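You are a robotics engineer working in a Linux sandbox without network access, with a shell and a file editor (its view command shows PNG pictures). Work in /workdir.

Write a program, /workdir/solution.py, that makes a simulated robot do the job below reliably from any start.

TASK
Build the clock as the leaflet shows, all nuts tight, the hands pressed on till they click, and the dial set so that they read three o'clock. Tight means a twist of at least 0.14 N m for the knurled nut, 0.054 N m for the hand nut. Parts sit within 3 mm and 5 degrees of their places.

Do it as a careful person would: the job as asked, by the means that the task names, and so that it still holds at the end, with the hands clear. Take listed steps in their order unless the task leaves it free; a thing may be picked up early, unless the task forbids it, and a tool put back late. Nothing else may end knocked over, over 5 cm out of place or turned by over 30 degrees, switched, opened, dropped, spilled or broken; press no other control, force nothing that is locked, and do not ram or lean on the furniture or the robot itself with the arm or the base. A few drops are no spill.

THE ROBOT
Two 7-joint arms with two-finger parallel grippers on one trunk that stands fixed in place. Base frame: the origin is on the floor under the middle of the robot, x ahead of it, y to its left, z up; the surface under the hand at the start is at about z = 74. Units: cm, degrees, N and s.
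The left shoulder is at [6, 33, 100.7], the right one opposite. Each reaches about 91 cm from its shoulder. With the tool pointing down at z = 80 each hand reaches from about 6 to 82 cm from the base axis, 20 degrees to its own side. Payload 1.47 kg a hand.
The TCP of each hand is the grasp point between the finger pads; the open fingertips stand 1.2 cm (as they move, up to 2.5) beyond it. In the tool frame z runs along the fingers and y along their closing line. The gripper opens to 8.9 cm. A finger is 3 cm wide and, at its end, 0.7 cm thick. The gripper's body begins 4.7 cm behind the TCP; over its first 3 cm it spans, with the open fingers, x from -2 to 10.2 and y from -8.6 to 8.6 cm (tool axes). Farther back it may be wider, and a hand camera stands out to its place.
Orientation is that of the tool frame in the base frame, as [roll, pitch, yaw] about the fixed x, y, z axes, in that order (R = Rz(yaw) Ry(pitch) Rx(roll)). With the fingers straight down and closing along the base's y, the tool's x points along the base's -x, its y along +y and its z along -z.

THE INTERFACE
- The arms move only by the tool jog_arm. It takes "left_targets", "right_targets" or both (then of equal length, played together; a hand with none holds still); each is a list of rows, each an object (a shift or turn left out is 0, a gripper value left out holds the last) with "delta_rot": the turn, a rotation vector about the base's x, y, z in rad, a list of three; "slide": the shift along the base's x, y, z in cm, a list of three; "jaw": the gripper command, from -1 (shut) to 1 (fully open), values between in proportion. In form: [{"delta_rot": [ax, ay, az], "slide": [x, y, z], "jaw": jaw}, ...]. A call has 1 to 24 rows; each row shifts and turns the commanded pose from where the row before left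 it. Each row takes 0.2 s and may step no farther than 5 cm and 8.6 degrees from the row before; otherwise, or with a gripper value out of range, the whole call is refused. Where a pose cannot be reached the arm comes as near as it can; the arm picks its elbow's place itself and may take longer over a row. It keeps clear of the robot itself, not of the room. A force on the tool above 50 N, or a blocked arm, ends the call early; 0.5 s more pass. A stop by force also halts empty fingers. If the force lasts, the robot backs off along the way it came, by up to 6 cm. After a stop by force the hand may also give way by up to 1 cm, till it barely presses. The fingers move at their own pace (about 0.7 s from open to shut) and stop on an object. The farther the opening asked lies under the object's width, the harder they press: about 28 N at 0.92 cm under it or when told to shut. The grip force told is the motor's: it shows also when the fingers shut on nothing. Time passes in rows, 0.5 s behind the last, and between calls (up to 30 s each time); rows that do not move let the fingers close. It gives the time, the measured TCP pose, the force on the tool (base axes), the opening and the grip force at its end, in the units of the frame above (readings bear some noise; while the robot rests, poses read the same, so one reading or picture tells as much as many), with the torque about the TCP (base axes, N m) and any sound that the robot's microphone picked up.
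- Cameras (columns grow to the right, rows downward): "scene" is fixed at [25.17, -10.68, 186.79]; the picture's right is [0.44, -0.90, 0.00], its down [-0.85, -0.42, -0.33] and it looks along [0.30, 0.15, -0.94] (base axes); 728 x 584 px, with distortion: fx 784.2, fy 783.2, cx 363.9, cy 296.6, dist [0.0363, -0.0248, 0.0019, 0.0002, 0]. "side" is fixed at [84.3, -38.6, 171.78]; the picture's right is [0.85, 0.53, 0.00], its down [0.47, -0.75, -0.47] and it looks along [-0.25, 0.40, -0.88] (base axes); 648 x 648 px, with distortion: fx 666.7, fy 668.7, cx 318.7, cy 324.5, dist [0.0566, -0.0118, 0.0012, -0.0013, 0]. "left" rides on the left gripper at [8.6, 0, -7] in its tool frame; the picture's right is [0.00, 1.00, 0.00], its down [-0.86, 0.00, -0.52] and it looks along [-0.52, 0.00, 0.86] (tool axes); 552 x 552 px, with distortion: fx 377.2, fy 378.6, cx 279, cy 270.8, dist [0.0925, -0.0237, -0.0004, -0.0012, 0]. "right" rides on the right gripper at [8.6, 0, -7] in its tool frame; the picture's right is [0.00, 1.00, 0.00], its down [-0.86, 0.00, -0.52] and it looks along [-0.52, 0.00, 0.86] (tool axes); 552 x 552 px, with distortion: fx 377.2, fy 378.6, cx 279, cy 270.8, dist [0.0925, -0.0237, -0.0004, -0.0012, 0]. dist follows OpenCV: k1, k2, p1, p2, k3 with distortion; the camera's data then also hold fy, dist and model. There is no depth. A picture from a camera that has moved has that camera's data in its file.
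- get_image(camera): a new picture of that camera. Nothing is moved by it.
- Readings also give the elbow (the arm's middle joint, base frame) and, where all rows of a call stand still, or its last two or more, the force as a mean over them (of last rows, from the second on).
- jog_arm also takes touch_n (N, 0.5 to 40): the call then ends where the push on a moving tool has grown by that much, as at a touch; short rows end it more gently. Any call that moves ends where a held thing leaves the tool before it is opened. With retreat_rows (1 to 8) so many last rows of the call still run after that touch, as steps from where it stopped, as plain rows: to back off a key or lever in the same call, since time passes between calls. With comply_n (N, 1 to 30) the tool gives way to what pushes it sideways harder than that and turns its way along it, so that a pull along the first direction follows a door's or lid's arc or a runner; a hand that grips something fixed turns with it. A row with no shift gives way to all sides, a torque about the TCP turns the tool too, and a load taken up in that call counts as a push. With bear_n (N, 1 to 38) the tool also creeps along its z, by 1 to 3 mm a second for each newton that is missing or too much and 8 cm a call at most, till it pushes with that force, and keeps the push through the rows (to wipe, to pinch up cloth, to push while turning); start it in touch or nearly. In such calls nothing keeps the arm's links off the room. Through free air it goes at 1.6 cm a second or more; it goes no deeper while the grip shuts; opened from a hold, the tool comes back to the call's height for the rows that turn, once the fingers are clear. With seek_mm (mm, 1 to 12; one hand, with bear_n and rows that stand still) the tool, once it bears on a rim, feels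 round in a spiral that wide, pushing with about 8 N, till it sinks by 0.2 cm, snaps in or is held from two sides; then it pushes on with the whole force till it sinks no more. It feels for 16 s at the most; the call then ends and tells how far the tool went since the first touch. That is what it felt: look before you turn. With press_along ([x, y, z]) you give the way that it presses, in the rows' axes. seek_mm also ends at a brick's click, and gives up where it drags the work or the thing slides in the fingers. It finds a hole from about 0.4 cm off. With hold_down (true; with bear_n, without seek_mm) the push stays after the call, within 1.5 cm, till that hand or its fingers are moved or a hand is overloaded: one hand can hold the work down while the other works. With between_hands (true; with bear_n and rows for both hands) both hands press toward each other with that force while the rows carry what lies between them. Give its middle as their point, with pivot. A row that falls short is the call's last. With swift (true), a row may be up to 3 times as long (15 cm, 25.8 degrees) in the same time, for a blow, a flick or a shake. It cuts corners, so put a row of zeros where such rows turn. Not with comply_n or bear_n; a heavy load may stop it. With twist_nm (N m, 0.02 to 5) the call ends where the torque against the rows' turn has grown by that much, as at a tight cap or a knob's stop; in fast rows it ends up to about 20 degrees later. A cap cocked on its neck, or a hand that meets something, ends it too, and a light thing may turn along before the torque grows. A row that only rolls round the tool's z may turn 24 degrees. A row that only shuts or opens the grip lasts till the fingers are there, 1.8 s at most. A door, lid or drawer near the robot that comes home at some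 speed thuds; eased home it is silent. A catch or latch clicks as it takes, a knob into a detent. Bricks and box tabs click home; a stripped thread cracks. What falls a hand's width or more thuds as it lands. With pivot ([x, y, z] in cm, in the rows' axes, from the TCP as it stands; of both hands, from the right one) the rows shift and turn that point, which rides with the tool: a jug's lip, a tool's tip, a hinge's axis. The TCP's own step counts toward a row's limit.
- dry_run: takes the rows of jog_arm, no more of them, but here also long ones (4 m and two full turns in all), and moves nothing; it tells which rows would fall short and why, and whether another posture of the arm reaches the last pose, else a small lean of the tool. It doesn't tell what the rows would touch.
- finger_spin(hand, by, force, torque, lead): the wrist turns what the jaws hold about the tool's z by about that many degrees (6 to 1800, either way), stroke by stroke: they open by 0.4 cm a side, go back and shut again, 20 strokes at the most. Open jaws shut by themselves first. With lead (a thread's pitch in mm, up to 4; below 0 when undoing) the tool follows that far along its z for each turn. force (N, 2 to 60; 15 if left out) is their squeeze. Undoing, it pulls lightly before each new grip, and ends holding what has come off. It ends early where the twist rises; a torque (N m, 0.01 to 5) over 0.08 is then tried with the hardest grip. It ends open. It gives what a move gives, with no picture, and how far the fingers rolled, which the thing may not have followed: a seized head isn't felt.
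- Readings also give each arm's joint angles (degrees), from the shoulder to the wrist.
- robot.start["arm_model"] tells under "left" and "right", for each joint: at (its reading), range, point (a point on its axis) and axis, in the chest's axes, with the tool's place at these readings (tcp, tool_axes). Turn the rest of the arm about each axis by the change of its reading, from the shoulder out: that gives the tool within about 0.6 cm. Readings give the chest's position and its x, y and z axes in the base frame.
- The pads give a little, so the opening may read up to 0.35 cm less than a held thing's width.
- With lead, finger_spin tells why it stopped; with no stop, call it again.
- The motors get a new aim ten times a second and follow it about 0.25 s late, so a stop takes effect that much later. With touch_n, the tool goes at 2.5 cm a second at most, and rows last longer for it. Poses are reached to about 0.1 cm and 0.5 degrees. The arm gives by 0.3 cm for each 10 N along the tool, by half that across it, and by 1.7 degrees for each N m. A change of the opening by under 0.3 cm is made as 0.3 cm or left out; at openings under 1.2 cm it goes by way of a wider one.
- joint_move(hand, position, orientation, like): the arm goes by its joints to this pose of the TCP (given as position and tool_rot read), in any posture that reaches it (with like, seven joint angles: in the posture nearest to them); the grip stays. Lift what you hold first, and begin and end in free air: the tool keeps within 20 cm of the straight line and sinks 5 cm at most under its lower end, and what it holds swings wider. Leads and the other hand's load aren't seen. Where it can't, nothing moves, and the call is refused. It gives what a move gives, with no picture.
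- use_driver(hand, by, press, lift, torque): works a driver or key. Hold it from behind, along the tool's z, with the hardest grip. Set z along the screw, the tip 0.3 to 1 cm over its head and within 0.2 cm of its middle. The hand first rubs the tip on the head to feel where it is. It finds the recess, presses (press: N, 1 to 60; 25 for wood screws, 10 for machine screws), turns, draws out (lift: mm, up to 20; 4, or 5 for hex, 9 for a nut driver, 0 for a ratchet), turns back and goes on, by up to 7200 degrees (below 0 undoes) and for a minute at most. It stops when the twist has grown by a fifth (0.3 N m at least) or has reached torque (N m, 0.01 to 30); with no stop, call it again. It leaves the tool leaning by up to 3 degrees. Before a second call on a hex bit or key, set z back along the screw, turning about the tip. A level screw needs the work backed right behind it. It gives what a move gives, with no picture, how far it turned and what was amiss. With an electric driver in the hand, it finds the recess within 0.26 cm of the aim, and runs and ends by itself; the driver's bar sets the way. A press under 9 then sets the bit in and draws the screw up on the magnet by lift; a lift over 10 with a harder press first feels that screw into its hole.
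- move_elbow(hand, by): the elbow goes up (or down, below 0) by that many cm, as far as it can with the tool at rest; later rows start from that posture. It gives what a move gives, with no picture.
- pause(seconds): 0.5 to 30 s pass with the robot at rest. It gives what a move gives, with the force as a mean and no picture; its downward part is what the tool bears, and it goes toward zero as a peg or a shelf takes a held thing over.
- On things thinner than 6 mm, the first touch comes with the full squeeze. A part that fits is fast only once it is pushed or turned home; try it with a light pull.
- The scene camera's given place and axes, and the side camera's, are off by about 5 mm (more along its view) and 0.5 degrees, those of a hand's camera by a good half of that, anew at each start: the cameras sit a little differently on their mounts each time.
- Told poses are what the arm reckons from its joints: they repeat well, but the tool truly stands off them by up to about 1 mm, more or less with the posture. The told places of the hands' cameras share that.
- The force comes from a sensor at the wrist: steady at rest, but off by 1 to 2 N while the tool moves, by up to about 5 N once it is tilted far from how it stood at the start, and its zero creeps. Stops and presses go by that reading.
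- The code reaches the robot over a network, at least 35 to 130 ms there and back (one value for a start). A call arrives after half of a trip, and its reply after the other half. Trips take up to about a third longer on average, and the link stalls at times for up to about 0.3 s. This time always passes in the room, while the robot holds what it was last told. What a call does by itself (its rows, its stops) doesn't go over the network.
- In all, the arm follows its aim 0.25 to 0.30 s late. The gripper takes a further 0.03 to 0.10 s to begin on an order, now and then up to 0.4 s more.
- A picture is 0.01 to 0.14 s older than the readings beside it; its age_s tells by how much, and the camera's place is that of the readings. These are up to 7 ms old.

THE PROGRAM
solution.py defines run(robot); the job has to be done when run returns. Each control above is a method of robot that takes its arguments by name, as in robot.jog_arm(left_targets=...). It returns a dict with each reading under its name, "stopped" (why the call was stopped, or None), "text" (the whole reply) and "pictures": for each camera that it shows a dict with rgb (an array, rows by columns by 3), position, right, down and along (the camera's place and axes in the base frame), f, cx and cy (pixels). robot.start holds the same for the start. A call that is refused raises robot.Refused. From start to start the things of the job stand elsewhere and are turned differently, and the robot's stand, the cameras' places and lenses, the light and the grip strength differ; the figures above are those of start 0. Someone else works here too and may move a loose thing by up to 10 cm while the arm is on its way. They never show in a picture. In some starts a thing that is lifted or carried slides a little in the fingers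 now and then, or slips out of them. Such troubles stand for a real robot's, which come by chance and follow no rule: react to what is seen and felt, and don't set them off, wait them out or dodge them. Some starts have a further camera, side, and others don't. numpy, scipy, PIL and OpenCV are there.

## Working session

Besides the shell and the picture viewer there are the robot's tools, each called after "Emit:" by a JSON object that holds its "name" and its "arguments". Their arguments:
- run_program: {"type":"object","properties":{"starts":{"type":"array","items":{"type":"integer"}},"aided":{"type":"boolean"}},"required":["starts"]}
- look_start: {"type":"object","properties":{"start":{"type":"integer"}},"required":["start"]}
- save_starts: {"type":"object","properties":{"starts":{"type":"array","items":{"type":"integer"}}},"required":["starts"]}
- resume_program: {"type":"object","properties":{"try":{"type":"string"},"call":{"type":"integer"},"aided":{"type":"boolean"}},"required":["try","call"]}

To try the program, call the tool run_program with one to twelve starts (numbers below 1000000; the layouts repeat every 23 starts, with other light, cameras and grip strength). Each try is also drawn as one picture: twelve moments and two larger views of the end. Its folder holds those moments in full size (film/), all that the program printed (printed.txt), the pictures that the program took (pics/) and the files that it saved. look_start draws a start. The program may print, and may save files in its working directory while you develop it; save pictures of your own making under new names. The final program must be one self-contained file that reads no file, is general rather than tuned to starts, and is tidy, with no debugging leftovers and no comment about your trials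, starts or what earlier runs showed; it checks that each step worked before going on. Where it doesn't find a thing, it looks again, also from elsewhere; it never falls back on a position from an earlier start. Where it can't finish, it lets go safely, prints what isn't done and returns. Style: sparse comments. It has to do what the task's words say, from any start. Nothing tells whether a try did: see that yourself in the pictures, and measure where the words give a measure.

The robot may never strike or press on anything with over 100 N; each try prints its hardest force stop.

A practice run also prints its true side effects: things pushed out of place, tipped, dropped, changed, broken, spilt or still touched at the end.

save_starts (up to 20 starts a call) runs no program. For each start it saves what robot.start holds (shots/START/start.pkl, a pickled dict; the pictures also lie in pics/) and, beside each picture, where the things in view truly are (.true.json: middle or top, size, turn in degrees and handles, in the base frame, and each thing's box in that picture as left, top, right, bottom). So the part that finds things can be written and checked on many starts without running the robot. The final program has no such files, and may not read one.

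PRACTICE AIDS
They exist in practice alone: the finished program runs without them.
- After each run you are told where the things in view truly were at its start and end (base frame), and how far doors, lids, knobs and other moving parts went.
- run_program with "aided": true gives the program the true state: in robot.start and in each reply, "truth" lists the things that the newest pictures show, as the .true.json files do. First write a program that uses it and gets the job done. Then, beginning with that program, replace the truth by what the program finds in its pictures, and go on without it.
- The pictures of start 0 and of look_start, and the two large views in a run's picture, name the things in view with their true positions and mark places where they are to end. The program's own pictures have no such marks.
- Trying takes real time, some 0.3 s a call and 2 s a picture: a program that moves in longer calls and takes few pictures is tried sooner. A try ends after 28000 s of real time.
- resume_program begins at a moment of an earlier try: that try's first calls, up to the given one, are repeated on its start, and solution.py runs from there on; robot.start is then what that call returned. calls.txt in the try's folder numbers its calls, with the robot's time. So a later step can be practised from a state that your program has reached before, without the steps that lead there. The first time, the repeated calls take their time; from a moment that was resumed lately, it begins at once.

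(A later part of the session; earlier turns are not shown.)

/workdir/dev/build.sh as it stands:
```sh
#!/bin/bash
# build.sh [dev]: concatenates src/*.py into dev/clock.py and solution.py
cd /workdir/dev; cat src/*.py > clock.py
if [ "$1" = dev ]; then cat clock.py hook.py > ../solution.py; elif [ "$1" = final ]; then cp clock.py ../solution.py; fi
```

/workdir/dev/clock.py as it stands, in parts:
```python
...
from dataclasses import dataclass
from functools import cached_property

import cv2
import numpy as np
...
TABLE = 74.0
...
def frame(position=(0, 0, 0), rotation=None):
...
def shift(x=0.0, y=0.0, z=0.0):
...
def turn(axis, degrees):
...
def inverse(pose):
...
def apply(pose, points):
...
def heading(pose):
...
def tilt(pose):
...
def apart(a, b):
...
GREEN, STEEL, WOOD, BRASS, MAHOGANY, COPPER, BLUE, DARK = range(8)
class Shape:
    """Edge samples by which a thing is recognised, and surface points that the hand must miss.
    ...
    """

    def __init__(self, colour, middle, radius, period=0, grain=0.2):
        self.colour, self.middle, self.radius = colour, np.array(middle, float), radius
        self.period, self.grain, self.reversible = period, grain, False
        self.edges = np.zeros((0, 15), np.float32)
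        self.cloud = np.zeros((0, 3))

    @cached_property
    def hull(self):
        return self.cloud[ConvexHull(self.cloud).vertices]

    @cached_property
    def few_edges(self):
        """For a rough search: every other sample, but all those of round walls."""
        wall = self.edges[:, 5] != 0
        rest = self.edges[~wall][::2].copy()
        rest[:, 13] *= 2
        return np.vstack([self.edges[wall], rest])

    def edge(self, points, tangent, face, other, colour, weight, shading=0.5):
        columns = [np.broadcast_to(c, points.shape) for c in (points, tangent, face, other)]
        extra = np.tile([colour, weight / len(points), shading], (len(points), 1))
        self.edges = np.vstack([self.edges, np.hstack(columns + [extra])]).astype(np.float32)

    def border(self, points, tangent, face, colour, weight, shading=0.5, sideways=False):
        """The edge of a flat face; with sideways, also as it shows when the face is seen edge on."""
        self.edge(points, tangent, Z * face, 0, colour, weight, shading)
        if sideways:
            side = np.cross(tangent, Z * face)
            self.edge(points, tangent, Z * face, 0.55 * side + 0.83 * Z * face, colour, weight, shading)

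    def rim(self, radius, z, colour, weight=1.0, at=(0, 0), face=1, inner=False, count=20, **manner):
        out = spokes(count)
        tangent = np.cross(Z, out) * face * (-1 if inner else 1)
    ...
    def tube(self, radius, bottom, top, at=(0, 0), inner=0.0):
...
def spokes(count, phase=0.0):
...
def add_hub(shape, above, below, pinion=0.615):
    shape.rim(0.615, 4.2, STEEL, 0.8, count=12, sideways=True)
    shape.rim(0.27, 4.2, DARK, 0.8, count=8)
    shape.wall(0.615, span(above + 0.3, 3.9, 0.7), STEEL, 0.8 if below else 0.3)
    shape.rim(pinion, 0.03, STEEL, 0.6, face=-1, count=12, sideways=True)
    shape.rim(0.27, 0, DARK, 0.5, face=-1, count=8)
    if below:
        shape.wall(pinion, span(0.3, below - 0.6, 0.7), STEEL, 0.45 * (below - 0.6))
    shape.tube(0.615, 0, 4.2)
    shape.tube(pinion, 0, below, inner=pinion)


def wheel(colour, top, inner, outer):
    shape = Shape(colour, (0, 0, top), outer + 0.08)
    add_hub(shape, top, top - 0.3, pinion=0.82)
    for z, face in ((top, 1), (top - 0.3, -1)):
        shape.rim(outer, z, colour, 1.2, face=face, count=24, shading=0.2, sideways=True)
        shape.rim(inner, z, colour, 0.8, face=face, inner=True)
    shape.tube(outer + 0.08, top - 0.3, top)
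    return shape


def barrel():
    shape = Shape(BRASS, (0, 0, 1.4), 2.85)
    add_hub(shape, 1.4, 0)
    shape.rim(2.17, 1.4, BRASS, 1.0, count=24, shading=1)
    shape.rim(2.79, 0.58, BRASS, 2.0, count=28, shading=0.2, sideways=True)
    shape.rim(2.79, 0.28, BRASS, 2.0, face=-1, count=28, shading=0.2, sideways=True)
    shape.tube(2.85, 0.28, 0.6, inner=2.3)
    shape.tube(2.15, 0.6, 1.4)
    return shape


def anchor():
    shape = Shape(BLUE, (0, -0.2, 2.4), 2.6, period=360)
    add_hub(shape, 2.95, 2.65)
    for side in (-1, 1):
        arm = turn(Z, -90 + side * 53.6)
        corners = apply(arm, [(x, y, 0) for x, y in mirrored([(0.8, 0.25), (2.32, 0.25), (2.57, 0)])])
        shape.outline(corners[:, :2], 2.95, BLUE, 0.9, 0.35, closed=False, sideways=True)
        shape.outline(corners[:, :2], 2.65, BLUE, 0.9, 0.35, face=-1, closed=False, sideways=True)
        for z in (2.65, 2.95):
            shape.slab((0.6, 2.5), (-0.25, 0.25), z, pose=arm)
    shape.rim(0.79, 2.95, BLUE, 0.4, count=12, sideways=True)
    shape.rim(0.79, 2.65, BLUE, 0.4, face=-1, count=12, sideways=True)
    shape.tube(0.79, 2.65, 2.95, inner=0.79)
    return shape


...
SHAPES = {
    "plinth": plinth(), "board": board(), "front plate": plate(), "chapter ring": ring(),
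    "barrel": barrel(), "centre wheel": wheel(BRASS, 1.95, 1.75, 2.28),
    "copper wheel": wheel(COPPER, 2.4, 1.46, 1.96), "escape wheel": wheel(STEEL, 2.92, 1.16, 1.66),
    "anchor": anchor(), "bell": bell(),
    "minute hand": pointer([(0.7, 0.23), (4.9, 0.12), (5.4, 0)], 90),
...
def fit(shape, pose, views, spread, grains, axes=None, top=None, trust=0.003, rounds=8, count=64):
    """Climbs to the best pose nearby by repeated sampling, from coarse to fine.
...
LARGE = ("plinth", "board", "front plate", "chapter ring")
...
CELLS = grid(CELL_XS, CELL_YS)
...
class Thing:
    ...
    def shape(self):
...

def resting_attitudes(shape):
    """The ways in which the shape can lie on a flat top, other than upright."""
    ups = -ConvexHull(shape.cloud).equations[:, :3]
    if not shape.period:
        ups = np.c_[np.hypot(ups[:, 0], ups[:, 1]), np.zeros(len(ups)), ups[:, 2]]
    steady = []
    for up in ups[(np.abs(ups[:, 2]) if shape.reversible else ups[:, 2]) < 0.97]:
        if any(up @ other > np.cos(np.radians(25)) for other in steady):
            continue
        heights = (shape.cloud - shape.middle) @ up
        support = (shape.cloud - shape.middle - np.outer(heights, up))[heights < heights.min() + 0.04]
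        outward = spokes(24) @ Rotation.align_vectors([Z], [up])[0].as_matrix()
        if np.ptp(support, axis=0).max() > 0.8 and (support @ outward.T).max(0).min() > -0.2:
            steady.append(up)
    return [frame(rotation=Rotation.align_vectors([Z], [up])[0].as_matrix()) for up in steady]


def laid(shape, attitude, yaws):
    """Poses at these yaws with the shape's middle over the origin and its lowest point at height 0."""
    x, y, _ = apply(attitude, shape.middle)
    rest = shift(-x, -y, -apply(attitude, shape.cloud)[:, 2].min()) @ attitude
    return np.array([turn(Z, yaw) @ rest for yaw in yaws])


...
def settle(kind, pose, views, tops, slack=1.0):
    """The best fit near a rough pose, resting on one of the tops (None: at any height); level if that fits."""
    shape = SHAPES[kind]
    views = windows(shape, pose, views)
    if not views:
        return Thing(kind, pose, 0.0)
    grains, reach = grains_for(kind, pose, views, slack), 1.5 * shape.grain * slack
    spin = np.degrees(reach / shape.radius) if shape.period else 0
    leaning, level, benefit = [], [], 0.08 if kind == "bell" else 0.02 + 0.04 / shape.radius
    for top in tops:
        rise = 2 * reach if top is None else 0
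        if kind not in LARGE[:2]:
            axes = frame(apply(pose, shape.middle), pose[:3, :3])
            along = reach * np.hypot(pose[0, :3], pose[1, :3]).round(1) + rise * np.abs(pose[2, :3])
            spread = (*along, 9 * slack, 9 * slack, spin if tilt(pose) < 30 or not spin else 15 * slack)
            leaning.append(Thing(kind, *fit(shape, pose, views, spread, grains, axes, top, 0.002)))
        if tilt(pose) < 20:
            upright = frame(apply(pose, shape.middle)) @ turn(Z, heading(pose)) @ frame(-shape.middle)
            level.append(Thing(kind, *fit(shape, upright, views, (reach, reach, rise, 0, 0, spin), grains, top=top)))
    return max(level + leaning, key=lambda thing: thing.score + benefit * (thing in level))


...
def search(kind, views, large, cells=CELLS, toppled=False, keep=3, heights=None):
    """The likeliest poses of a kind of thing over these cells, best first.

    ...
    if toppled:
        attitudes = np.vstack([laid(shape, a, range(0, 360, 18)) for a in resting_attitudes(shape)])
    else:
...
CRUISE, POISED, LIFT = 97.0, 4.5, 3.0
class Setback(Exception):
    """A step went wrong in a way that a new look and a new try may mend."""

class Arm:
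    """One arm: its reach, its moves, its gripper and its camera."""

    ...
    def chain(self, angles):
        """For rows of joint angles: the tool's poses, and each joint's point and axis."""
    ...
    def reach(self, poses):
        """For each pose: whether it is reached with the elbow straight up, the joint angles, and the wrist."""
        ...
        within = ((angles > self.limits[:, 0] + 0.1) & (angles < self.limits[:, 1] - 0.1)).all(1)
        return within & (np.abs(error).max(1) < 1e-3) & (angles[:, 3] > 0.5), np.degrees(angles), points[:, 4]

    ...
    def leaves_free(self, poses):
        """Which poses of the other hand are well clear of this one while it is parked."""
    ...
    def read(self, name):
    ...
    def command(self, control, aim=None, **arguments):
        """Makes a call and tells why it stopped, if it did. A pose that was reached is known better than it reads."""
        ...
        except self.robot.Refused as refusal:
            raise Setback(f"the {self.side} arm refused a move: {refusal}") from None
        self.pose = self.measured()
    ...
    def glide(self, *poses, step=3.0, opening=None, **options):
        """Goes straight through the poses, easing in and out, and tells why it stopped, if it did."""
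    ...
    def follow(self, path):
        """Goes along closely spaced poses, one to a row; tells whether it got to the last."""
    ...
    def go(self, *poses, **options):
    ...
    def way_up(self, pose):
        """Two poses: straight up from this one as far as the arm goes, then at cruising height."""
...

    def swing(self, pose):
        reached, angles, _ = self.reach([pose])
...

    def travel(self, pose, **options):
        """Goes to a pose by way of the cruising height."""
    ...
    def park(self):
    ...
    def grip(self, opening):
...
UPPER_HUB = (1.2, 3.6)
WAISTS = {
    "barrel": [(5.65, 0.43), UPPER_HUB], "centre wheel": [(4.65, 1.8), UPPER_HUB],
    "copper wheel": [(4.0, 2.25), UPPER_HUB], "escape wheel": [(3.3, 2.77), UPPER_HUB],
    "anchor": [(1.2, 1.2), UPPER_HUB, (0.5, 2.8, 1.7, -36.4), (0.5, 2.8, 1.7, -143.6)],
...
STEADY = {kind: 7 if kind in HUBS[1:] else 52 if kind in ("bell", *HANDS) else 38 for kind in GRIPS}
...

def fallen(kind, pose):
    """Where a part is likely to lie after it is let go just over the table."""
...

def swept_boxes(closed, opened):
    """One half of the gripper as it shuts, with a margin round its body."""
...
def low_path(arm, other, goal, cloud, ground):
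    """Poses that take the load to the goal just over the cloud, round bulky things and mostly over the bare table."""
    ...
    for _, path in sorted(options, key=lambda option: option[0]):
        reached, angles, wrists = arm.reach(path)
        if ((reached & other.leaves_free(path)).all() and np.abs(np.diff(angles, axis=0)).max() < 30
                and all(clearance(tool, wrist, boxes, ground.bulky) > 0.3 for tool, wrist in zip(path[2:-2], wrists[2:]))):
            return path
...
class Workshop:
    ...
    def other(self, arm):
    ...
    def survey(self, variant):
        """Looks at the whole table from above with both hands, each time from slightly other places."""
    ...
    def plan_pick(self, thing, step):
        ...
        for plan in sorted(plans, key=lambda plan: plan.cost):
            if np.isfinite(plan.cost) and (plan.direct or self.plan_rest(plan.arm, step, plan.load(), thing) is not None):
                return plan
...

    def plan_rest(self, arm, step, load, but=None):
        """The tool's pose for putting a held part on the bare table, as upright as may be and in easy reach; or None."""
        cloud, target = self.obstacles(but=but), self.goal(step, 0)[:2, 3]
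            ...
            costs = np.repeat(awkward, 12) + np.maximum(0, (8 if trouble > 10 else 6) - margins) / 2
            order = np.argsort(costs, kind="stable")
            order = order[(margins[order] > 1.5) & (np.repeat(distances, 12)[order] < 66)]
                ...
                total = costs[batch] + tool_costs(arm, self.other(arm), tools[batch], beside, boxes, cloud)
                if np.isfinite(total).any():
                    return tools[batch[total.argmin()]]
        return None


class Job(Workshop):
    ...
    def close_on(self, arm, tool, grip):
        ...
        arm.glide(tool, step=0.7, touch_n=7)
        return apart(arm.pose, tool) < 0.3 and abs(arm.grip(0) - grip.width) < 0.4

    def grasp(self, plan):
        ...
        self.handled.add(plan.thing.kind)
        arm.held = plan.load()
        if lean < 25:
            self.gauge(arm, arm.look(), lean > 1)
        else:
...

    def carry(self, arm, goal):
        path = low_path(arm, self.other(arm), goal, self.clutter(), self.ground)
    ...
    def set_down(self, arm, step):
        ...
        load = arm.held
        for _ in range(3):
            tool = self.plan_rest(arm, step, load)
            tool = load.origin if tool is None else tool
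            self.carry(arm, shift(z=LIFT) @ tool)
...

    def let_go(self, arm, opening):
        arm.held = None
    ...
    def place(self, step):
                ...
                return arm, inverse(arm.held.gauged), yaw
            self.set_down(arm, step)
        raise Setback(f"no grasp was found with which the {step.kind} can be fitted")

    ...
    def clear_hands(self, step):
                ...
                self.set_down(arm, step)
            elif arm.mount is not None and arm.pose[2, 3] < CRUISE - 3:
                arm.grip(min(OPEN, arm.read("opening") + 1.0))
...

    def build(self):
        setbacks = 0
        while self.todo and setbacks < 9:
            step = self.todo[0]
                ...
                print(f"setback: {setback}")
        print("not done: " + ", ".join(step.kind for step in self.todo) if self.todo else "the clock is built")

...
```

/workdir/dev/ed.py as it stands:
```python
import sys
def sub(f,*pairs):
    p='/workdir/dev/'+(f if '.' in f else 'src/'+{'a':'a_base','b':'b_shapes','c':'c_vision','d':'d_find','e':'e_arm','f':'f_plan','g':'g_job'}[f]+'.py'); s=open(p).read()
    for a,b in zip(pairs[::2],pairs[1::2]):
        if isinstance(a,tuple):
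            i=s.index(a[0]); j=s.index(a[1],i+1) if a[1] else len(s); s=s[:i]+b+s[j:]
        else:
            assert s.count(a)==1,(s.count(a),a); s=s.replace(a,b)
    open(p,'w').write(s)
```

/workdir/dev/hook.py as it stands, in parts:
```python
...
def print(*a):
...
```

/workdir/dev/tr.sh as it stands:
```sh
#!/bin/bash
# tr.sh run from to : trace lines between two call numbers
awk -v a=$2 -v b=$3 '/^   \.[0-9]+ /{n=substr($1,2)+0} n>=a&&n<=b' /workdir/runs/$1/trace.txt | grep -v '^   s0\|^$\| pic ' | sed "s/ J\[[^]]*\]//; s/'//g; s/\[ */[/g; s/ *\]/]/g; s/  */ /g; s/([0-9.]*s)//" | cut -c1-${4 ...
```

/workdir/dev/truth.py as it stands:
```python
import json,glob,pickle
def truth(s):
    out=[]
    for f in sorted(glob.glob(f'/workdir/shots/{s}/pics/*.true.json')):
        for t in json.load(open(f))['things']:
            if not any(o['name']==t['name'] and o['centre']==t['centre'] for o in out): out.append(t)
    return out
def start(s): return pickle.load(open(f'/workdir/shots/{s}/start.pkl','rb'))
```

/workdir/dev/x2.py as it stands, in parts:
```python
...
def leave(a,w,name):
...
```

```bash
cd /workdir/dev; cat > t12.py <<'EOF'
from rv import *
for k,s in SHAPES.items():
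    if k in LARGE: continue
    print(k,[(round(tilt(A),1),A[2,:3].round(2).tolist()) for A in resting_attitudes(s)])
EOF
OMP_NUM_THREADS=1 python t12.py; cd ../runs; cat 01[0-7]_*/trace.txt | grep -o "[a-z]* [a-z]* at \[[^]]*\] y[-0-9]* t[0-9]* | err .* true tilt [0-9]*" | awk '{t=$NF; if (t>20) print $1,$2,t}' | sed 's/^s[0-9.]* //' | sort | uniq -c | sort -k2 | head -50
```

```text
barrel [(np.float64(121.8), [0.85, 0.0, -0.53]), (np.float64(180.0), [0.0, 0.0, -1.0])]
centre wheel [(np.float64(128.1), [0.79, 0.0, -0.62]), (np.float64(47.1), [0.73, 0.0, 0.68]), (np.float64(180.0), [0.0, 0.0, -1.0])]
copper wheel [(np.float64(59.6), [0.86, 0.0, 0.51]), (np.float64(128.4), [0.78, 0.0, -0.62]), (np.float64(180.0), [0.0, 0.0, -1.0])]
escape wheel [(np.float64(70.8), [0.94, 0.0, 0.33]), (np.float64(131.2), [0.75, 0.0, -0.66]), (np.float64(180.0), [0.0, 0.0, -1.0])]
anchor [(np.float64(55.4), [-0.8, 0.21, 0.57]), (np.float64(86.3), [0.31, -0.95, 0.06]), (np.float64(86.0), [0.75, -0.66, 0.07]), (np.float64(86.6), [-0.5, -0.86, 0.06]), (np.float64(68.0), [0.0, 0.93, 0.37]), (np.float64(146.5), [0.44, 0.33, -0.83]), (np.float64(54.5), [0.66, 0.48, 0.58]), (np.float64(130.6), [0.0, 0.76, -0.65]), (np.float64(97.3), [-0.1, -0.99, -0.13]), (np.float64(145.6), [-0.55, 0.15, -0.83]), (np.float64(180.0), [0.0, 0.0, -1.0])]
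bell [(np.float64(180.0), [0.0, 0.0, -1.0])]
minute hand [(np.float64(134.5), [-0.69, -0.17, -0.7]), (np.float64(90.0), [-1.0, -0.1, 0.0]), (np.float64(90.0), [1.0, -0.1, 0.0]), (np.float64(90.0), [-0.75, 0.66, -0.0]), (np.float64(90.0), [0.12, 0.99, 0.0]), (np.float64(90.0), [-0.35, 0.94, -0.0]), (np.float64(90.0), [0.57, 0.82, 0.0]), (np.float64(180.0), [0.0, 0.0, -1.0]), (np.float64(90.0), [0.89, 0.46, -0.0])]
hour hand [(np.float64(136.2), [-0.25, 0.65, -0.72]), (np.float64(136.2), [-0.25, -0.65, -0.72]), (np.float64(90.0), [-0.14, 0.99, 0.0]), (np.float64(90.0), [0.89, 0.46, -0.0]), (np.float64(90.0), [0.57, 0.82, 0.0]), (np.float64(90.0), [-0.14, -0.99, 0.0]), (np.float64(90.0), [1.0, 0.0, 0.0]), (np.float64(90.0), [0.89, -0.46, -0.0]), (np.float64(180.0), [0.0, 0.0, -1.0]), (np.float64(90.0), [0.57, -0.82, 0.0])]
knurled nut [(np.float64(90.0), [1.0, 0.0, 0.0])]
hand nut [(np.float64(90.0), [1.0, 0.0, 0.0])]
      4 anchor at 68
     22 anchor at 86
      3 centre wheel 46
      3 copper wheel 125
      7 copper wheel 59
      7 copper wheel 64
      9 minute hand 90
```

```bash
cd /workdir/dev; ./tr.sh 017_start60 150 345 170 | grep -v "jog_a\|joint" | head -90
```

```text
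plan_pick: cost 3.8 right direct True w1.2 pitch 0 lean 38
track: False s0.75 copper wheel at [34.97 -1.88 74.69] y160 t58 | err [0.18 0.14 0.21] y0.0 true tilt 59 foot 72.9
plan_pick: cost 9.0 right direct False w1.2 pitch 50 lean 8
track: True s0.72 copper wheel at [34.96 -1.97 74.68] y159 t57 | err [0.15 0.04 0.23] y0.0 true tilt 59 foot 72.9
track: True s0.76 copper wheel at [34.95 -1.99 74.69] y160 t58 | err [0.15 0.03 0.21] y0.0 true tilt 59 foot 72.9
plan_pick: cost 2.4 right direct True w1.2 pitch 0 lean 0
track: True s0.47 copper wheel at [36.03 -2.94 74.] y-65 t0 | err [-0.07 0.05 0.] y0.0 true tilt 0 foot 74.0
track: True s0.52 copper wheel at [36. -2.98 74.] y-65 t0 | err [-0.1 0.02 0.] y0.0 true tilt 0 foot 74.0
gauge: s0.58 inhand [0.04 0. 5.26] lean 0.0 copper wheel at [36.03 -2.91 74.01] y-65 t0 | err [-0.08 0.08 0.01] y0.0 true tilt 1 foot 74.0
recheck: slid 0.00 copper wheel at [51.67 -1.86 86.71] y-47 t0 | err [-0.03 0.14 0.01] y0.0 true tilt 1 foot 86.6
track_plinth: s0.66 plinth at [55.74 -0.79 73.99] y-107 t0 | err [-0.06 0.11 0.04] y0.2 true tilt 0 foot 74.0
recheck: slid 0.00 copper wheel at [51.72 -1.9 81.44] y-47 t0 | err [-0.07 0.09 0.04] y0.0 true tilt 1 foot 81.4
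track_plinth: s0.66 plinth at [55.7 -0.81 73.98] y-107 t0 | err [-0.1 0.09 0.03] y0.1 true tilt 0 foot 74.0
lower: True dz 0.09 off [0.14 -0.]
inspect: s0.53 dz 0.06 yaw 60.0 copper wheel at [51.74 -1.91 76.54] y-47 t0 | err [-0.06 0.09 0.04] y0.0 true tilt 0 foot 76.5
## fitted the copper wheel
=== escape wheel (call 198, 332s, cpu 44)
plan_pick: cost 2.5 right direct True w1.2 pitch 0 lean 0
track: True s0.57 escape wheel at [40.12 8.35 74.] y0 t0 | err [-0.08 0.05 0.] y0.0 true tilt 0 foot 74.0
track: True s0.54 escape wheel at [40.09 8.33 74.] y0 t0 | err [-0.11 0.03 0.] y0.0 true tilt 0 foot 74.0
gauge: s0.53 inhand [-0.03 -0.01 5.61] lean 0.0 escape wheel at [40.11 8.3 74.04] y-0 t0 | err [-0.08 0. 0.04] y0.0 true tilt 0 foot 74.0
recheck: slid 0.00 escape wheel at [52.14 -4.6 86.67] y63 t0 | err [-0.16 0.1 0.07] y0.0 true tilt 0 foot 86.6
track_plinth: s0.62 plinth at [55.63 -0.79 73.97] y-107 t0 | err [-0.17 0.11 0.02] y0.2 true tilt 0 foot 74.0
recheck: slid 0.00 escape wheel at [51.95 -4.6 81.49] y63 t0 | err [-0.14 0.11 0.09] y0.0 true tilt 1 foot 81.4
track_plinth: s0.62 plinth at [55.64 -0.81 73.98] y-107 t0 | err [-0.16 0.09 0.03] y0.1 true tilt 0 foot 74.0
lower: True dz 0.11 off [0.13 -0.03]
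inspect: s0.50 dz -0.03 yaw 170.0 escape wheel at [52.01 -4.64 76.45] y63 t0 | err [-0.09 0.06 -0.05] y0.0 true tilt 0 foot 76.5
## fitted the escape wheel
=== anchor (call 222, 368s, cpu 45)
plan_pick: cost 28.6 left direct False w1.2 pitch -90 lean 1
track: True s0.44 anchor at [76.14 33.48 74.61] y-160 t84 | err [0.12 0.02 0.16] y3.6 true tilt 86 foot 73.8
track: True s0.46 anchor at [76.12 33.46 74.61] y-161 t85 | err [0.11 -0. 0.14] y3.2 true tilt 86 foot 73.8
plan_pick: cost 5.4 right direct True w1.2 pitch 0 lean 48
## setback: the anchor is not where it was seen
survey: 
=== anchor (call 276, 456s, cpu 62)
plan_pick: cost 12.2 right direct False w1.2 pitch 70 lean 12
track: True s0.53 anchor at [36.87 -7.34 74.73] y33 t89 | err [-0.14 0.03 0.12] y-0.2 true tilt 86 foot 73.8
track: True s0.53 anchor at [36.88 -7.33 74.69] y33 t88 | err [-0.14 0.02 0.11] y-0.1 true tilt 86 foot 73.8
## setback: the fingers missed the anchor
survey: 
=== anchor (call 313, 516s, cpu 76)
plan_pick: cost 13.0 right direct False w1.2 pitch 70 lean 14
track: True s0.44 anchor at [37.01 -7.38 74.94] y32 t93 | err [-0.06 -0.01 0.18] y-1.1 true tilt 86 foot 73.8
track: True s0.48 anchor at [36.95 -7.42 74.9] y33 t92 | err [-0.09 -0.05 0.17] y0.0 true tilt 86 foot 73.8
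plan_pick: cost 2.5 right direct True w1.2 pitch 0 lean 0
## setback: the anchor is not where it was seen
```

```bash
cd /workdir/runs; grep -h "plan_pick.*direct False" 0*/trace.txt | grep -o "w[0-9.]* pitch [-0-9]*" | sort | uniq -c | sort -k2; grep -n -A14 "plan_pick.*direct False w\(4.0\|4.[67]\|3.3\|5.[67]\)" 0*/trace.txt | grep "plan_pick\|jog_a [lr]1 " | cut -c1-150 | head -20; cd ../dev;  ./tr.sh 017_start60 222 276 170 | head -60
```

```text
      1 w0.5 pitch 70
      1 w1.2 pitch -40
      3 w1.2 pitch -90
      6 w1.2 pitch 0
      2 w1.2 pitch 20
      4 w1.2 pitch 50
      1 w1.2 pitch 60
      2 w1.2 pitch 70
      2 w1.4 pitch -10
      2 w1.4 pitch 0
      6 w1.4 pitch 10
      1 w1.4 pitch 40
      2 w1.4 pitch 50
      1 w1.6 pitch 20
     93 w2.2 pitch 0
      4 w2.2 pitch 10
      4 w2.2 pitch 20
      8 w2.2 pitch 60
      1 w4.0 pitch 100
      1 w4.7 pitch 40
017_start57/trace.txt:436:plan_pick(0.3s): cost 10.9 left direct False w4.7 pitch 40 lean 40
017_start57/trace.txt-448-   .296 793s jog_a l1  p[89.57 31.94 77.23] F[0.4 0.  1.6] w4.65 J[-2, 78, 0, 38, 36, 34, -58]  
017_start60/trace.txt:204:plan_pick(0.3s): cost 25.5 right direct False w4.0 pitch 100 lean 24
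017_start60/trace.txt-214-   .143 240s jog_a r1  p[38.32 14.52 77.21] F[ 0.2 -0.1  0.1] w3.72 J[53, 54, 2, 67, 2, 82, 10]  
inspect: s0.50 dz -0.03 yaw 170.0 escape wheel at [52.01 -4.64 76.45] y63 t0 | err [-0.09 0.06 -0.05] y0.0 true tilt 0 foot 76.5
## fitted the escape wheel
=== anchor (call 222, 368s, cpu 45)
plan_pick: cost 28.6 left direct False w1.2 pitch -90 lean 1
 .223 370s jog_a r6 p[52.08 -4.57 97.03] F[-0.2 0.1 0.] w4.53 
 .224 373s joint r0 p[38.28 -46.97 99.57] F[-0.1 0.2 0.2] w4.53 
 .225 376s joint l0 p[69.9 29.35 97.03] F[0.2 0.1 -0.3] w8.87 
 .226 378s jog_a l8 p[76.06 29.05 87.71] F[0.1 0. -0.2] w8.87 
track: True s0.44 anchor at [76.14 33.48 74.61] y-160 t84 | err [0.12 0.02 0.16] y3.6 true tilt 86 foot 73.8
 .228 380s jog_a l4 p[77.21 29.44 81.38] F[-0.6 -0.5 -0.4] w2.67 
track: True s0.46 anchor at [76.12 33.46 74.61] y-161 t85 | err [0.11 -0. 0.14] y3.2 true tilt 86 foot 73.8
 .230 381s jog_a l2 p[77.24 29.28 80.43] F[-0.2 -0.3 0.] w2.67 
 .231 384s jog_a l9 {touch_n: 7} p[77.36 29.04 76.98] F[-0.4 -0.5 -0.1] w2.67 
 .232 385s jog_a l1 p[77.36 29.02 76.99] F[-0.4 -0.5 0.5] w1.15 
 .234 387s jog_a l6 p[77.44 29.04 79.83] F[-0.3 0.1 -0.8] w1.15 
 .235 391s jog_a l16 p[43.6 25.79 80.56] F[-0.2 -0.6 -0.9] w1.15 
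 .236 394s jog_a l16 p[35.64 -5.42 82.09] F[-0.8 1.5 0.6] w1.15 
 .237 396s jog_a l2 p[35.64 -5.4 82.09] F[-0.9 1.2 0.4] w1.15 
 .238 397s jog_a l4 {touch_n: 5} p[35.63 -5.4 80.47] F[-0.6 1.3 0.7] w1.15 
 .239 399s jog_a l9 {touch_n: 4} p[35.62 -5.39 79.17] F[-1.2 2.1 3.3] w1.15 
 .240 400s jog_a l1 p[35.63 -5.39 79.07] F[-0.4 1.2 0.5] w2.67 
 .241 402s jog_a l5 p[36.64 -7.16 81.32] F[-0.9 1.3 0.6] w2.67 
plan_pick: cost 5.4 right direct True w1.2 pitch 0 lean 48
 .242 405s jog_a l10 p[36.62 -7.09 96.99] F[-0.8 1.1 0.9] w2.67 
 .243 408s joint l0 p[38.17 43.07 99.58] F[-0.4 0.1 -0.1] w2.67 
 .244 414s joint r0 p[30.65 3.22 97.] F[0.4 0. 0.3] w4.53 
 .245 417s jog_a r8 p[30.67 3.2 85.58] F[0.6 0.3 0.3] w8.87 
## setback: the anchor is not where it was seen
 .247 418s jog_a r1 p[30.67 3.21 85.61] F[0.5 0.1 0.3] w8.87 
 .248 419s jog_a r6 p[29.53 5.15 87.52] F[0.6 0. 0.3] w8.87 
 .249 421s jog_a r7 p[29.54 5.18 97.01] F[0.4 0.2 0.2] w8.87 
 .250 426s joint r0 p[38.26 -47.04 99.52] F[-0.2 0.3 0.2] w8.87 
 .251 427s jog_a l1 p[38.21 43.03 99.58] F[-0.2 0.3 -0.1] w8.87 
 .253 429s joint l0 p[38.24 25.94 99.56] F[-0.2 0.1 0.1] w8.87 
 .255 432s joint l0 p[38.3 9.06 99.54] F[-0.7 0.5 0.] w8.87 
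 .257 435s joint l0 p[69.15 8.96 99.51] F[-0.2 0.7 0.2] w8.87 
 .259 436s joint l0 p[69.1 25.89 99.52] F[-1.2 -0.1 0.4] w8.87 
 .261 438s joint l0 p[69.22 42.86 99.54] F[-0.6 0.3 0.3] w8.87 
 .263 441s joint l0 p[38.26 42.99 99.58] F[-0.4 0.6 -0.1] w8.87 
 .264 442s jog_a r1 p[38.23 -47. 99.57] F[-0.1 0.2 0.3] w8.87 
 .266 444s joint r0 p[38.2 -28. 99.56] F[-0.2 0.3 0.1] w8.87 
 .268 446s joint r0 p[38.19 -8.91 99.53] F[-0.1 -0.2 0.3] w8.87 
 .270 449s joint r0 p[69.09 -9. 99.53] F[-0.2 0.3 0.1] w8.87 
 .272 451s joint r0 p[69.24 -27.86 99.54] F[-0.2 0.2 0.2] w8.87 
 .274 453s joint r0 p[69.19 -46.94 99.53] F[-0.6 -0.2 0.2] w8.87 
 .276 456s joint r0 p[38.26 -47.03 99.56] F[0. 0.2 0.2] w8.87 
survey: 
=== anchor (call 276, 456s, cpu 62)
plan_pick: cost 12.2 right direct False w1.2 pitch 70 lean 12
```

```bash
cd /workdir/dev;  ./tr.sh 017_start60 276 292 170 | head -30; ./tr.sh 017_start60 313 340 170 | head -50
```

```text
 .276 456s joint r0 p[38.26 -47.03 99.56] F[0. 0.2 0.2] w8.87 
survey: 
=== anchor (call 276, 456s, cpu 62)
plan_pick: cost 12.2 right direct False w1.2 pitch 70 lean 12
 .277 473s joint r0 p[33.07 -0.87 96.99] F[-0.3 -0.1 -0.1] w8.87 
 .278 475s jog_a r7 p[33.08 -0.94 87.71] F[-0.1 0.1 0.1] w8.87 
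track: True s0.53 anchor at [36.87 -7.34 74.73] y33 t89 | err [-0.14 0.03 0.12] y-0.2 true tilt 86 foot 73.8
 .280 477s jog_a r5 p[33.68 -1.3 80.76] F[0.1 0. 0.] w2.67 
track: True s0.53 anchor at [36.88 -7.33 74.69] y33 t88 | err [-0.14 0.02 0.11] y-0.1 true tilt 86 foot 73.8
 .282 478s jog_a r2 p[33.74 -1.66 79.88] F[0.2 0.2 0.3] w2.67 
 .283 481s jog_a r8 {touch_n: 7} p[34.18 -2.45 76.97] F[-0.6 -0.5 1.6] w2.67 STOP stopped in row 8 (right hand): the force on the tool changed by as much as was asked; th
## setback: the fingers missed the anchor
 .284 482s jog_a r1 p[34.18 -2.46 76.96] F[-0.1 0.2 0.1] w3.63 
 .285 484s jog_a r6 p[33.88 -1.57 79.79] F[0.1 0.2 0.2] w3.69 
 .286 486s jog_a r11 p[33.85 -1.6 96.97] F[0.2 0. 0.1] w3.69 
 .287 489s joint r0 p[38.22 -47.04 99.53] F[-0.1 0.1 -0.1] w3.69 
 .288 490s jog_a l1 p[38.25 43.01 99.56] F[-0.3 0.2 0.1] w8.87 
 .290 492s joint l0 p[33.27 22.99 99.56] F[-0.2 0.5 -0.3] w8.87 
 .292 494s joint l0 p[33.27 2.96 99.57] F[-0.4 0. -0.1] w8.87 
 .313 516s joint r0 p[38.23 -46.9 99.55] F[-0.1 0. 0.1] w8.87 
survey: 
=== anchor (call 313, 516s, cpu 76)
plan_pick: cost 13.0 right direct False w1.2 pitch 70 lean 14
 .314 533s joint r0 p[35.36 -4.77 97.02] F[0.1 0.1 0.1] w8.87 
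 .315 535s jog_a r7 p[35.39 -4.73 87.58] F[0. 0.1 0.2] w8.87 
track: True s0.44 anchor at [37.01 -7.38 74.94] y32 t93 | err [-0.06 -0.01 0.18] y-1.1 true tilt 86 foot 73.8
 .317 536s jog_a r4 p[35.74 -5.24 81.24] F[0. 0.2 0.2] w2.67 
track: True s0.48 anchor at [36.95 -7.42 74.9] y33 t92 | err [-0.09 -0.05 0.17] y0.0 true tilt 86 foot 73.8
 .319 538s jog_a r2 p[36.04 -5.63 80.43] F[0. 0. 0.2] w2.67 
 .320 540s jog_a r9 {touch_n: 7} p[36.72 -6.75 77.17] F[0. 0.1 0.1] w2.67 
 .321 541s jog_a r1 p[36.71 -6.76 77.17] F[-0.1 0. 0.2] w1.15 
 .323 543s jog_a r6 p[36.64 -6.75 80.13] F[0.1 0.1 -0.4] w1.15 
 .324 548s jog_a r18 p[20.8 6.27 79.12] F[-0.5 0.2 -0.3] w1.15 
 .325 552s jog_a r18 p[40.89 7.82 80.16] F[0.4 -0.1 0.1] w1.15 
 .326 554s jog_a r2 p[40.9 7.82 80.16] F[0.5 0. 0.1] w1.15 
 .327 555s jog_a r4 {touch_n: 5} p[40.95 7.82 78.52] F[0.4 0. -0.1] w1.15 
 .328 557s jog_a r9 {touch_n: 4} p[40.93 7.8 77.1] F[0.7 -0.2 0.1] w1.15 
 .329 558s jog_a r1 p[40.93 7.81 77.11] F[0.8 -0.1 0.4] w2.67 
 .330 560s jog_a r5 p[39.52 10.21 78.18] F[0.7 -0.1 0.2] w2.67 
plan_pick: cost 2.5 right direct True w1.2 pitch 0 lean 0
 .331 563s jog_a r11 p[39.53 10.28 96.91] F[0.7 -0.1 0.3] w2.67 
 .332 568s joint r0 p[42.06 5.88 96.99] F[-0.3 0.2 0.1] w2.67 
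 .333 570s jog_a r5 p[42.06 5.87 90.55] F[-0.2 0.2 0.2] w8.87 
## setback: the anchor is not where it was seen
 .335 571s jog_a r1 p[42.05 5.88 90.59] F[-0.1 0.1 0.1] w8.87 
 .336 573s jog_a r6 p[42.03 5.9 93.58] F[-0.2 0. 0.] w8.87 
 .337 574s jog_a r4 p[42.04 5.9 97.03] F[-0.2 0.2 0.1] w8.87 
 .338 576s joint r0 p[38.18 -46.99 99.54] F[0.2 0.4 0.6] w8.87 
 .339 577s jog_a l1 p[38.26 42.98 99.57] F[-0.3 -0.2 -0.1] w8.87 
```

```bash
cd /workdir/dev; mkdir -p old/src_018; cp src/*.py old/src_018/; cat > e1.py <<'EOF'
from ed import sub
sub('b',
"""    shape.tube(0.615, 0, 4.2)
    shape.tube(pinion, 0, below, inner=pinion)
""","""    shape.tube(0.6, 0, 4.2)
""",
"shape.tube(outer + 0.08, top - 0.3, top)","shape.tube(outer - 0.08, top - 0.3, top)",
"shape.tube(2.85, 0.28, 0.6, inner=2.3)","shape.tube(2.72, 0.28, 0.6, inner=2.2)",
"Shape(BLUE, (0, -0.2, 2.4), 2.6, period=360)","Shape(BLUE, (0, -0.15, 2.3), 2.6, period=360)",
'''    @cached_property
    def few_edges(self):''','''    @cached_property
    def attitudes(self):
        """The ways in which the thing can lie on a flat top, other than upright."""
        ups = -ConvexHull(self.cloud).equations[:, :3]
        if not self.period:
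            ups = np.c_[np.hypot(ups[:, 0], ups[:, 1]), np.zeros(len(ups)), ups[:, 2]]
        steady = []
        for up in ups[(np.abs(ups[:, 2]) if self.reversible else ups[:, 2]) < 0.97]:
            if any(up @ other > np.cos(np.radians(25)) for other in steady):
                continue
            heights = (self.cloud - self.middle) @ up
            support = (self.cloud - self.middle - np.outer(heights, up))[heights < heights.min() + 0.04]
            outward = spokes(24) @ Rotation.align_vectors([Z], [up])[0].as_matrix()
            if np.ptp(support, axis=0).max() > 0.8 and (support @ outward.T).max(0).min() > -0.2:
                steady.append(up)
        return [frame(rotation=Rotation.align_vectors([Z], [up])[0].as_matrix()) for up in steady]

    @cached_property
    def few_edges(self):''')
sub('d',
("def resting_attitudes(shape):","def laid("),'''def at_rest(shape, pose):
    """The pose tipped about the shape's middle till it can lie like that on a flat top; None if that is far."""
    lean = tilt(pose)
    rest = min([0] + [tilt(attitude) for attitude in shape.attitudes], key=lambda rest: abs(rest - lean))
    if abs(rest - lean) > (10 if rest else 20):
        return None
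    hinge = np.cross(Z, pose[:3, 2])
    middle = frame(apply(pose, shape.middle))
    return middle @ turn(hinge / (np.linalg.norm(hinge) + 1e-12), rest - lean) @ inverse(middle) @ pose


''',
"for a in resting_attitudes(shape)])","for a in shape.attitudes])",
('''        if tilt(pose) < 20:
            upright''','''    return max(level + leaning'''),'''        if (rest := at_rest(shape, pose if tilt(pose) < 20 else leaning[-1].pose)) is not None:
            spread = (reach, reach, rise, 0, 0, spin if tilt(pose) < 20 else 4)
            level.append(Thing(kind, *fit(shape, rest, views, spread, grains, top=top)))
''',
"(None: at any height); level if that fits.","(None: at any height); lying flat if that fits.")
sub('f',
'''"barrel": [(5.65, 0.43), UPPER_HUB], "centre wheel": [(4.65, 1.8), UPPER_HUB],
    "copper wheel": [(4.0, 2.25), UPPER_HUB], "escape wheel": [(3.3, 2.77), UPPER_HUB],''',
'''"barrel": [(5.44, 0.43), UPPER_HUB], "centre wheel": [(4.4, 1.8), UPPER_HUB],
    "copper wheel": [(3.76, 2.25), UPPER_HUB], "escape wheel": [(3.16, 2.77), UPPER_HUB],''',
('def fallen(kind, pose):','def swept_boxes'),'',
'''        reached, angles, wrists = arm.reach(path)
        if ((reached & other.leaves_free(path)).all() and np.abs(np.diff(angles, axis=0)).max() < 30''',
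'''        reached, angles, wrists = arm.reach(path)
        over_table = path[:, 0, 3] > min(30, start[0, 3], goal[0, 3]) - 0.5
        if ((reached & over_table & other.leaves_free(path)).all() and np.abs(np.diff(angles, axis=0)).max() < 30''')
sub('e',
'''class Arm:''','''class Refusal(Setback):
    """The robot would not make a move."""


class Arm:''',
'''        return within & (np.abs(error).max(1) < 1e-3) & (angles[:, 3] > 0.5), np.degrees(angles), points[:, 4]''',
'''        wrists = points[:, 4]
        within &= (wrists[:, 0] > 14) & (np.linalg.norm(wrists[:, :2] - self.shoulder * (1, -1), axis=1) > 27)
        return within & (np.abs(error).max(1) < 1e-3) & (angles[:, 3] > 0.5), np.degrees(angles), wrists''',
'''raise Setback(f"the {self.side} arm refused a move: {refusal}") from None''','''raise Refusal(f"the {self.side} arm refused a move: {refusal}") from None''',
('    def swing(self, pose):','    def travel('),'''    def swing(self, pose, halvings=3):
        """Goes to a pose by the joints, in shorter stages if the robot finds no way."""
        reached, angles, _ = self.reach([pose])
        if not reached[0]:
            raise Refusal(f"the {self.side} arm cannot reach a pose")
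        orientation = Rotation.from_matrix(pose[:3, :3]).as_euler("xyz", degrees=True)
        try:
            stopped = self.command("joint_move", pose, hand=self.side, position=pose[:3, 3].tolist(),
                                   orientation=orientation.tolist(), like=angles[0].tolist())
        except Refusal:
            if not halvings:
                raise
            halfway = self.chain(np.radians(angles + self.read("joint angles")) / 2)[0][0]
            self.swing(self.way_up(halfway)[-1], halvings - 1)
            return self.swing(pose, halvings - 1)
        if stopped:
            raise Setback(f"the {self.side} arm did not get through: {stopped}")

''')
sub('g',
'''(plan.direct or self.plan_rest(plan.arm, step, plan.load(), thing) is not None):''','''(plan.direct or any(islice(self.rests(plan.arm, step, plan.load(), thing), 1))):''',
'''    def plan_rest(self, arm, step, load, but=None):
        """The tool's pose for putting a held part on the bare table, as upright as may be and in easy reach; or None."""''',
'''    def rests(self, arm, step, load, but=None):
        """Yields tool poses for putting a held part on the bare table, as upright as may be and in easy reach."""''',
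'''            order = np.argsort(costs, kind="stable")''','''            costs -= 0.15 * np.sum(tools[:, :3, :3] * load.origin[:3, :3], axis=(1, 2))
            order = np.argsort(costs, kind="stable")''',
'''                if np.isfinite(total).any():
                    return tools[batch[total.argmin()]]
        return None
''','''                yield from (tools[batch[i]] for i in np.argsort(total)[:4] if np.isfinite(total[i]))
''',
'''return apart(arm.pose, tool) < 0.3 and abs''','''return apart(arm.pose, tool) < 0.45 and abs''',
'''        arm.held = plan.load()
''','''        arm.held = plan.load()
        arm.held.pose = shift(z=(inverse(arm.pose) @ plan.tool)[2, 3]) @ arm.held.pose
''',
('''    def carry(self, arm, goal):''','''    def let_go('''),'''    def carry(self, arm, *goals):
        """Takes the held part to the first of the goals that has a low way, else over the top to the first of all."""
        clutter = self.clutter()
        for goal in goals:
            if (path := low_path(arm, self.other(arm), goal, clutter, self.ground)) is not None:
                if not arm.follow(path):
                    break
                arm.go(goal, step=2.0)
                return goal
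        arm.travel(goals[0])
        return goals[0]

    def set_down(self, arm, step):
        """Puts the held part on a free spot of the table, or else back where it lay; tells whether it stands."""
        load = arm.held
        for _ in range(3):
            rests = list(islice(self.rests(arm, step, load), 8)) or [load.origin]
            alike = [rest for rest in rests if abs(rest[2, 2] - rests[0][2, 2]) < 0.01]
            tool = shift(z=-LIFT) @ self.carry(arm, *(shift(z=LIFT) @ rest for rest in alike))
            arm.glide(shift(z=1.2) @ tool, step=0.8, touch_n=5)
            arm.glide(shift(z=-0.15) @ tool, step=0.2, touch_n=3.5)
            if arm.pose[2, 3] < tool[2, 3] + 1.1:
                break
            self.ground.bare[np.linalg.norm(CELLS - tool[:2, 3], axis=1) < 5] = False
        self.let_go(arm, load.grip.opening)
        pose = tool @ load.pose
        self.loose.append(Thing(load.kind, shift(*pose[:2, 3], TABLE) @ turn(Z, heading(pose)), 0.5))
        arm.go(shift(z=0.15) @ arm.pose, shift(z=0.15) @ arm.pose @ shift(z=-LIFT), step=1.2)
        return tilt(pose) <= STEADY[load.kind]

''',
'''            self.set_down(arm, step)
        raise Setback(f"no grasp''','''            if not self.set_down(arm, step):
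                self.survey(0)
        raise Setback(f"no grasp''',
'''            elif arm.mount is not None and arm.pose''','''            elif arm.mount is not None and arm.pose''',
"setbacks < 9:","setbacks < 12:",
('''        for _ in range(3):
            try:
                self.clear_hands(step)''','''        print("not done'''),'''        self.leave(step)
''',
'''    def build(self):''','''    def leave(self, step):
        """Frees and parks both hands; a part that cannot be carried off is lowered where it is."""
        for attempt in range(4):
            try:
                for arm in self.arms:
                    if arm.held and attempt > 1:
                        arm.glide(shift(z=TABLE - arm.pose[2, 3]) @ arm.pose, step=0.4, touch_n=4)
                        self.let_go(arm, arm.held.grip.opening)
                self.clear_hands(step)
                for arm in self.arms:
                    arm.park()
                return
            except Setback as setback:
                print(f"setback: {setback}")

    def build(self):''')
sub('g','any(islice(self.rests(plan.arm, step, plan.load(), thing), 1))):','next(self.rests(plan.arm, step, plan.load(), thing), None) is not None):')
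sub('a','from functools import cached_property\n','from functools import cached_property\nfrom itertools import islice\n')
EOF
python e1.py && ./build.sh dev && sed -i 's/resting_attitudes(s)/s.attitudes/' t12.py && OMP_NUM_THREADS=1 python t12.py | cut -c1-400; cat t9.py; cat t11.py | head -30
```

```text
barrel [(np.float64(120.8), [0.86, 0.0, -0.51]), (np.float64(180.0), [0.0, 0.0, -1.0])]
centre wheel [(np.float64(125.4), [0.82, 0.0, -0.58]), (np.float64(46.0), [0.72, 0.0, 0.7]), (np.float64(180.0), [0.0, 0.0, -1.0])]
copper wheel [(np.float64(58.7), [0.85, 0.0, 0.52]), (np.float64(125.6), [0.81, 0.0, -0.58]), (np.float64(180.0), [0.0, 0.0, -1.0])]
escape wheel [(np.float64(69.6), [0.94, 0.0, 0.35]), (np.float64(128.1), [0.79, 0.0, -0.62]), (np.float64(180.0), [0.0, 0.0, -1.0])]
anchor [(np.float64(55.0), [-0.79, 0.23, 0.57]), (np.float64(86.2), [-0.5, -0.86, 0.07]), (np.float64(53.9), [0.68, 0.44, 0.59]), (np.float64(141.7), [0.62, -0.0, -0.79]), (np.float64(54.1), [-0.53, 0.61, 0.59]), (np.float64(67.6), [0.0, 0.92, 0.38]), (np.float64(86.1), [0.31, -0.95, 0.07]), (np.float64(85.8), [0.75, -0.66, 0.07]), (np.float64(131.1), [0.0, 0.75, -0.66]), (np.float64(146.7), [-0.4
bell [(np.float64(180.0), [0.0, 0.0, -1.0])]
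minute hand [(np.float64(134.5), [-0.69, -0.17, -0.7]), (np.float64(90.0), [-1.0, -0.1, 0.0]), (np.float64(90.0), [1.0, -0.1, 0.0]), (np.float64(90.0), [-0.75, 0.66, -0.0]), (np.float64(90.0), [0.12, 0.99, 0.0]), (np.float64(90.0), [-0.35, 0.94, -0.0]), (np.float64(90.0), [0.57, 0.82, 0.0]), (np.float64(180.0), [0.0, 0.0, -1.0]), (np.float64(90.0), [0.89, 0.46, -0.0])]
hour hand [(np.float64(136.2), [-0.25, 0.65, -0.72]), (np.float64(136.2), [-0.25, -0.65, -0.72]), (np.float64(90.0), [-0.14, 0.99, 0.0]), (np.float64(90.0), [0.89, 0.46, -0.0]), (np.float64(90.0), [0.57, 0.82, 0.0]), (np.float64(90.0), [-0.14, -0.99, 0.0]), (np.float64(90.0), [1.0, 0.0, 0.0]), (np.float64(90.0), [0.89, -0.46, -0.0]), (np.float64(180.0), [0.0, 0.0, -1.0]), (np.float64(90.0), [0.57,
knurled nut [(np.float64(90.0), [1.0, 0.0, 0.0])]
hand nut [(np.float64(90.0), [1.0, 0.0, 0.0])]
# coverage of the planner over toppled poses
from t5 import *
rng=np.random.default_rng(int(sys.argv[1]))
for kind in sys.argv[2:]:
    kind=[k for k in SHAPES if k.startswith(kind)][0]; st=[s for s in STEPS if s.kind==kind][0]; sh=SHAPES[kind]
    for A in resting_attitudes(sh):
        out=[]; t0=time.time()
        for i in range(4):
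            J=setup(0); J.loose=[t for t in J.loose if t.kind!=kind]; cl=J.obstacles()
            while True:
                c=np.array([rng.uniform(35,76),rng.uniform(-45,45)])
                if np.linalg.norm(cl[:,:2]-c,axis=1).min()>5: break
            J.loose.append(Thing(kind,shift(*c,TABLE)@laid(sh,A,[rng.uniform(0,360)])[0])); o,w=dry(J,st); out.append(o)
        print(kind[:6],'t%.0f'%tilt(A),A[2,:2],'%.0fs'%(time.time()-t0),' |'.join(out).replace('> L0/','>').replace('> R0/','>'),flush=True)
from t5 import *
import t5,clock
def lp(arm,other,goal,cloud,bare):
    p=clock.low_path(arm,other,goal,cloud,bare)
    if p is None:
        s=arm.pose; R,A,_=arm.reach([s,goal]); print('  ',arm.side,s[:3,3].round(),round(180-tilt(s)),A[0].round(),'->',goal[:3,3].round(),round(180-tilt(goal)),A[1].round())
        yaw = wrap(np.degrees(np.arctan2(goal[1, 1], goal[0, 1]) - np.arctan2(s[1, 1], s[0, 1])))
        for sw in (yaw,yaw-np.copysign(360,yaw)):
            P=curve(s,goal,sw,0); P[:,2,3]=np.linspace(s[2,3],goal[2,3],len(P)); R,A,_=arm.reach(P); d=np.abs(np.diff(A,axis=0))
            print('      sw%.0f'%sw,''.join('.x'[not r] for r in R),d.max(0).round(),other.leaves_free(P).all())
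    return p
t5.low_path=lp
for lay in (8,10,11,20,21):
    J=setup(lay)
    for st in STEPS: dry(J,st); J.fitted.append(Thing(st.kind,shift(*st.at,st.seat)))
rng=np.random.default_rng(1)
for kind in ('knurled nut','minute hand'):
  st=[s for s in STEPS if s.kind==kind][0]; sh=SHAPES[kind]; A=[a for a in resting_attitudes(sh) if abs(tilt(a)-90)<3][0]
  for c in ((45,-20),(70,-35),(40,20)):
    J=setup(0); J.loose=[t for t in J.loose if t.kind!=kind]; J.loose.append(Thing(kind,shift(*c,TABLE)@laid(sh,A,[rng.uniform(0,360)])[0])); print(dry(J,st))
```

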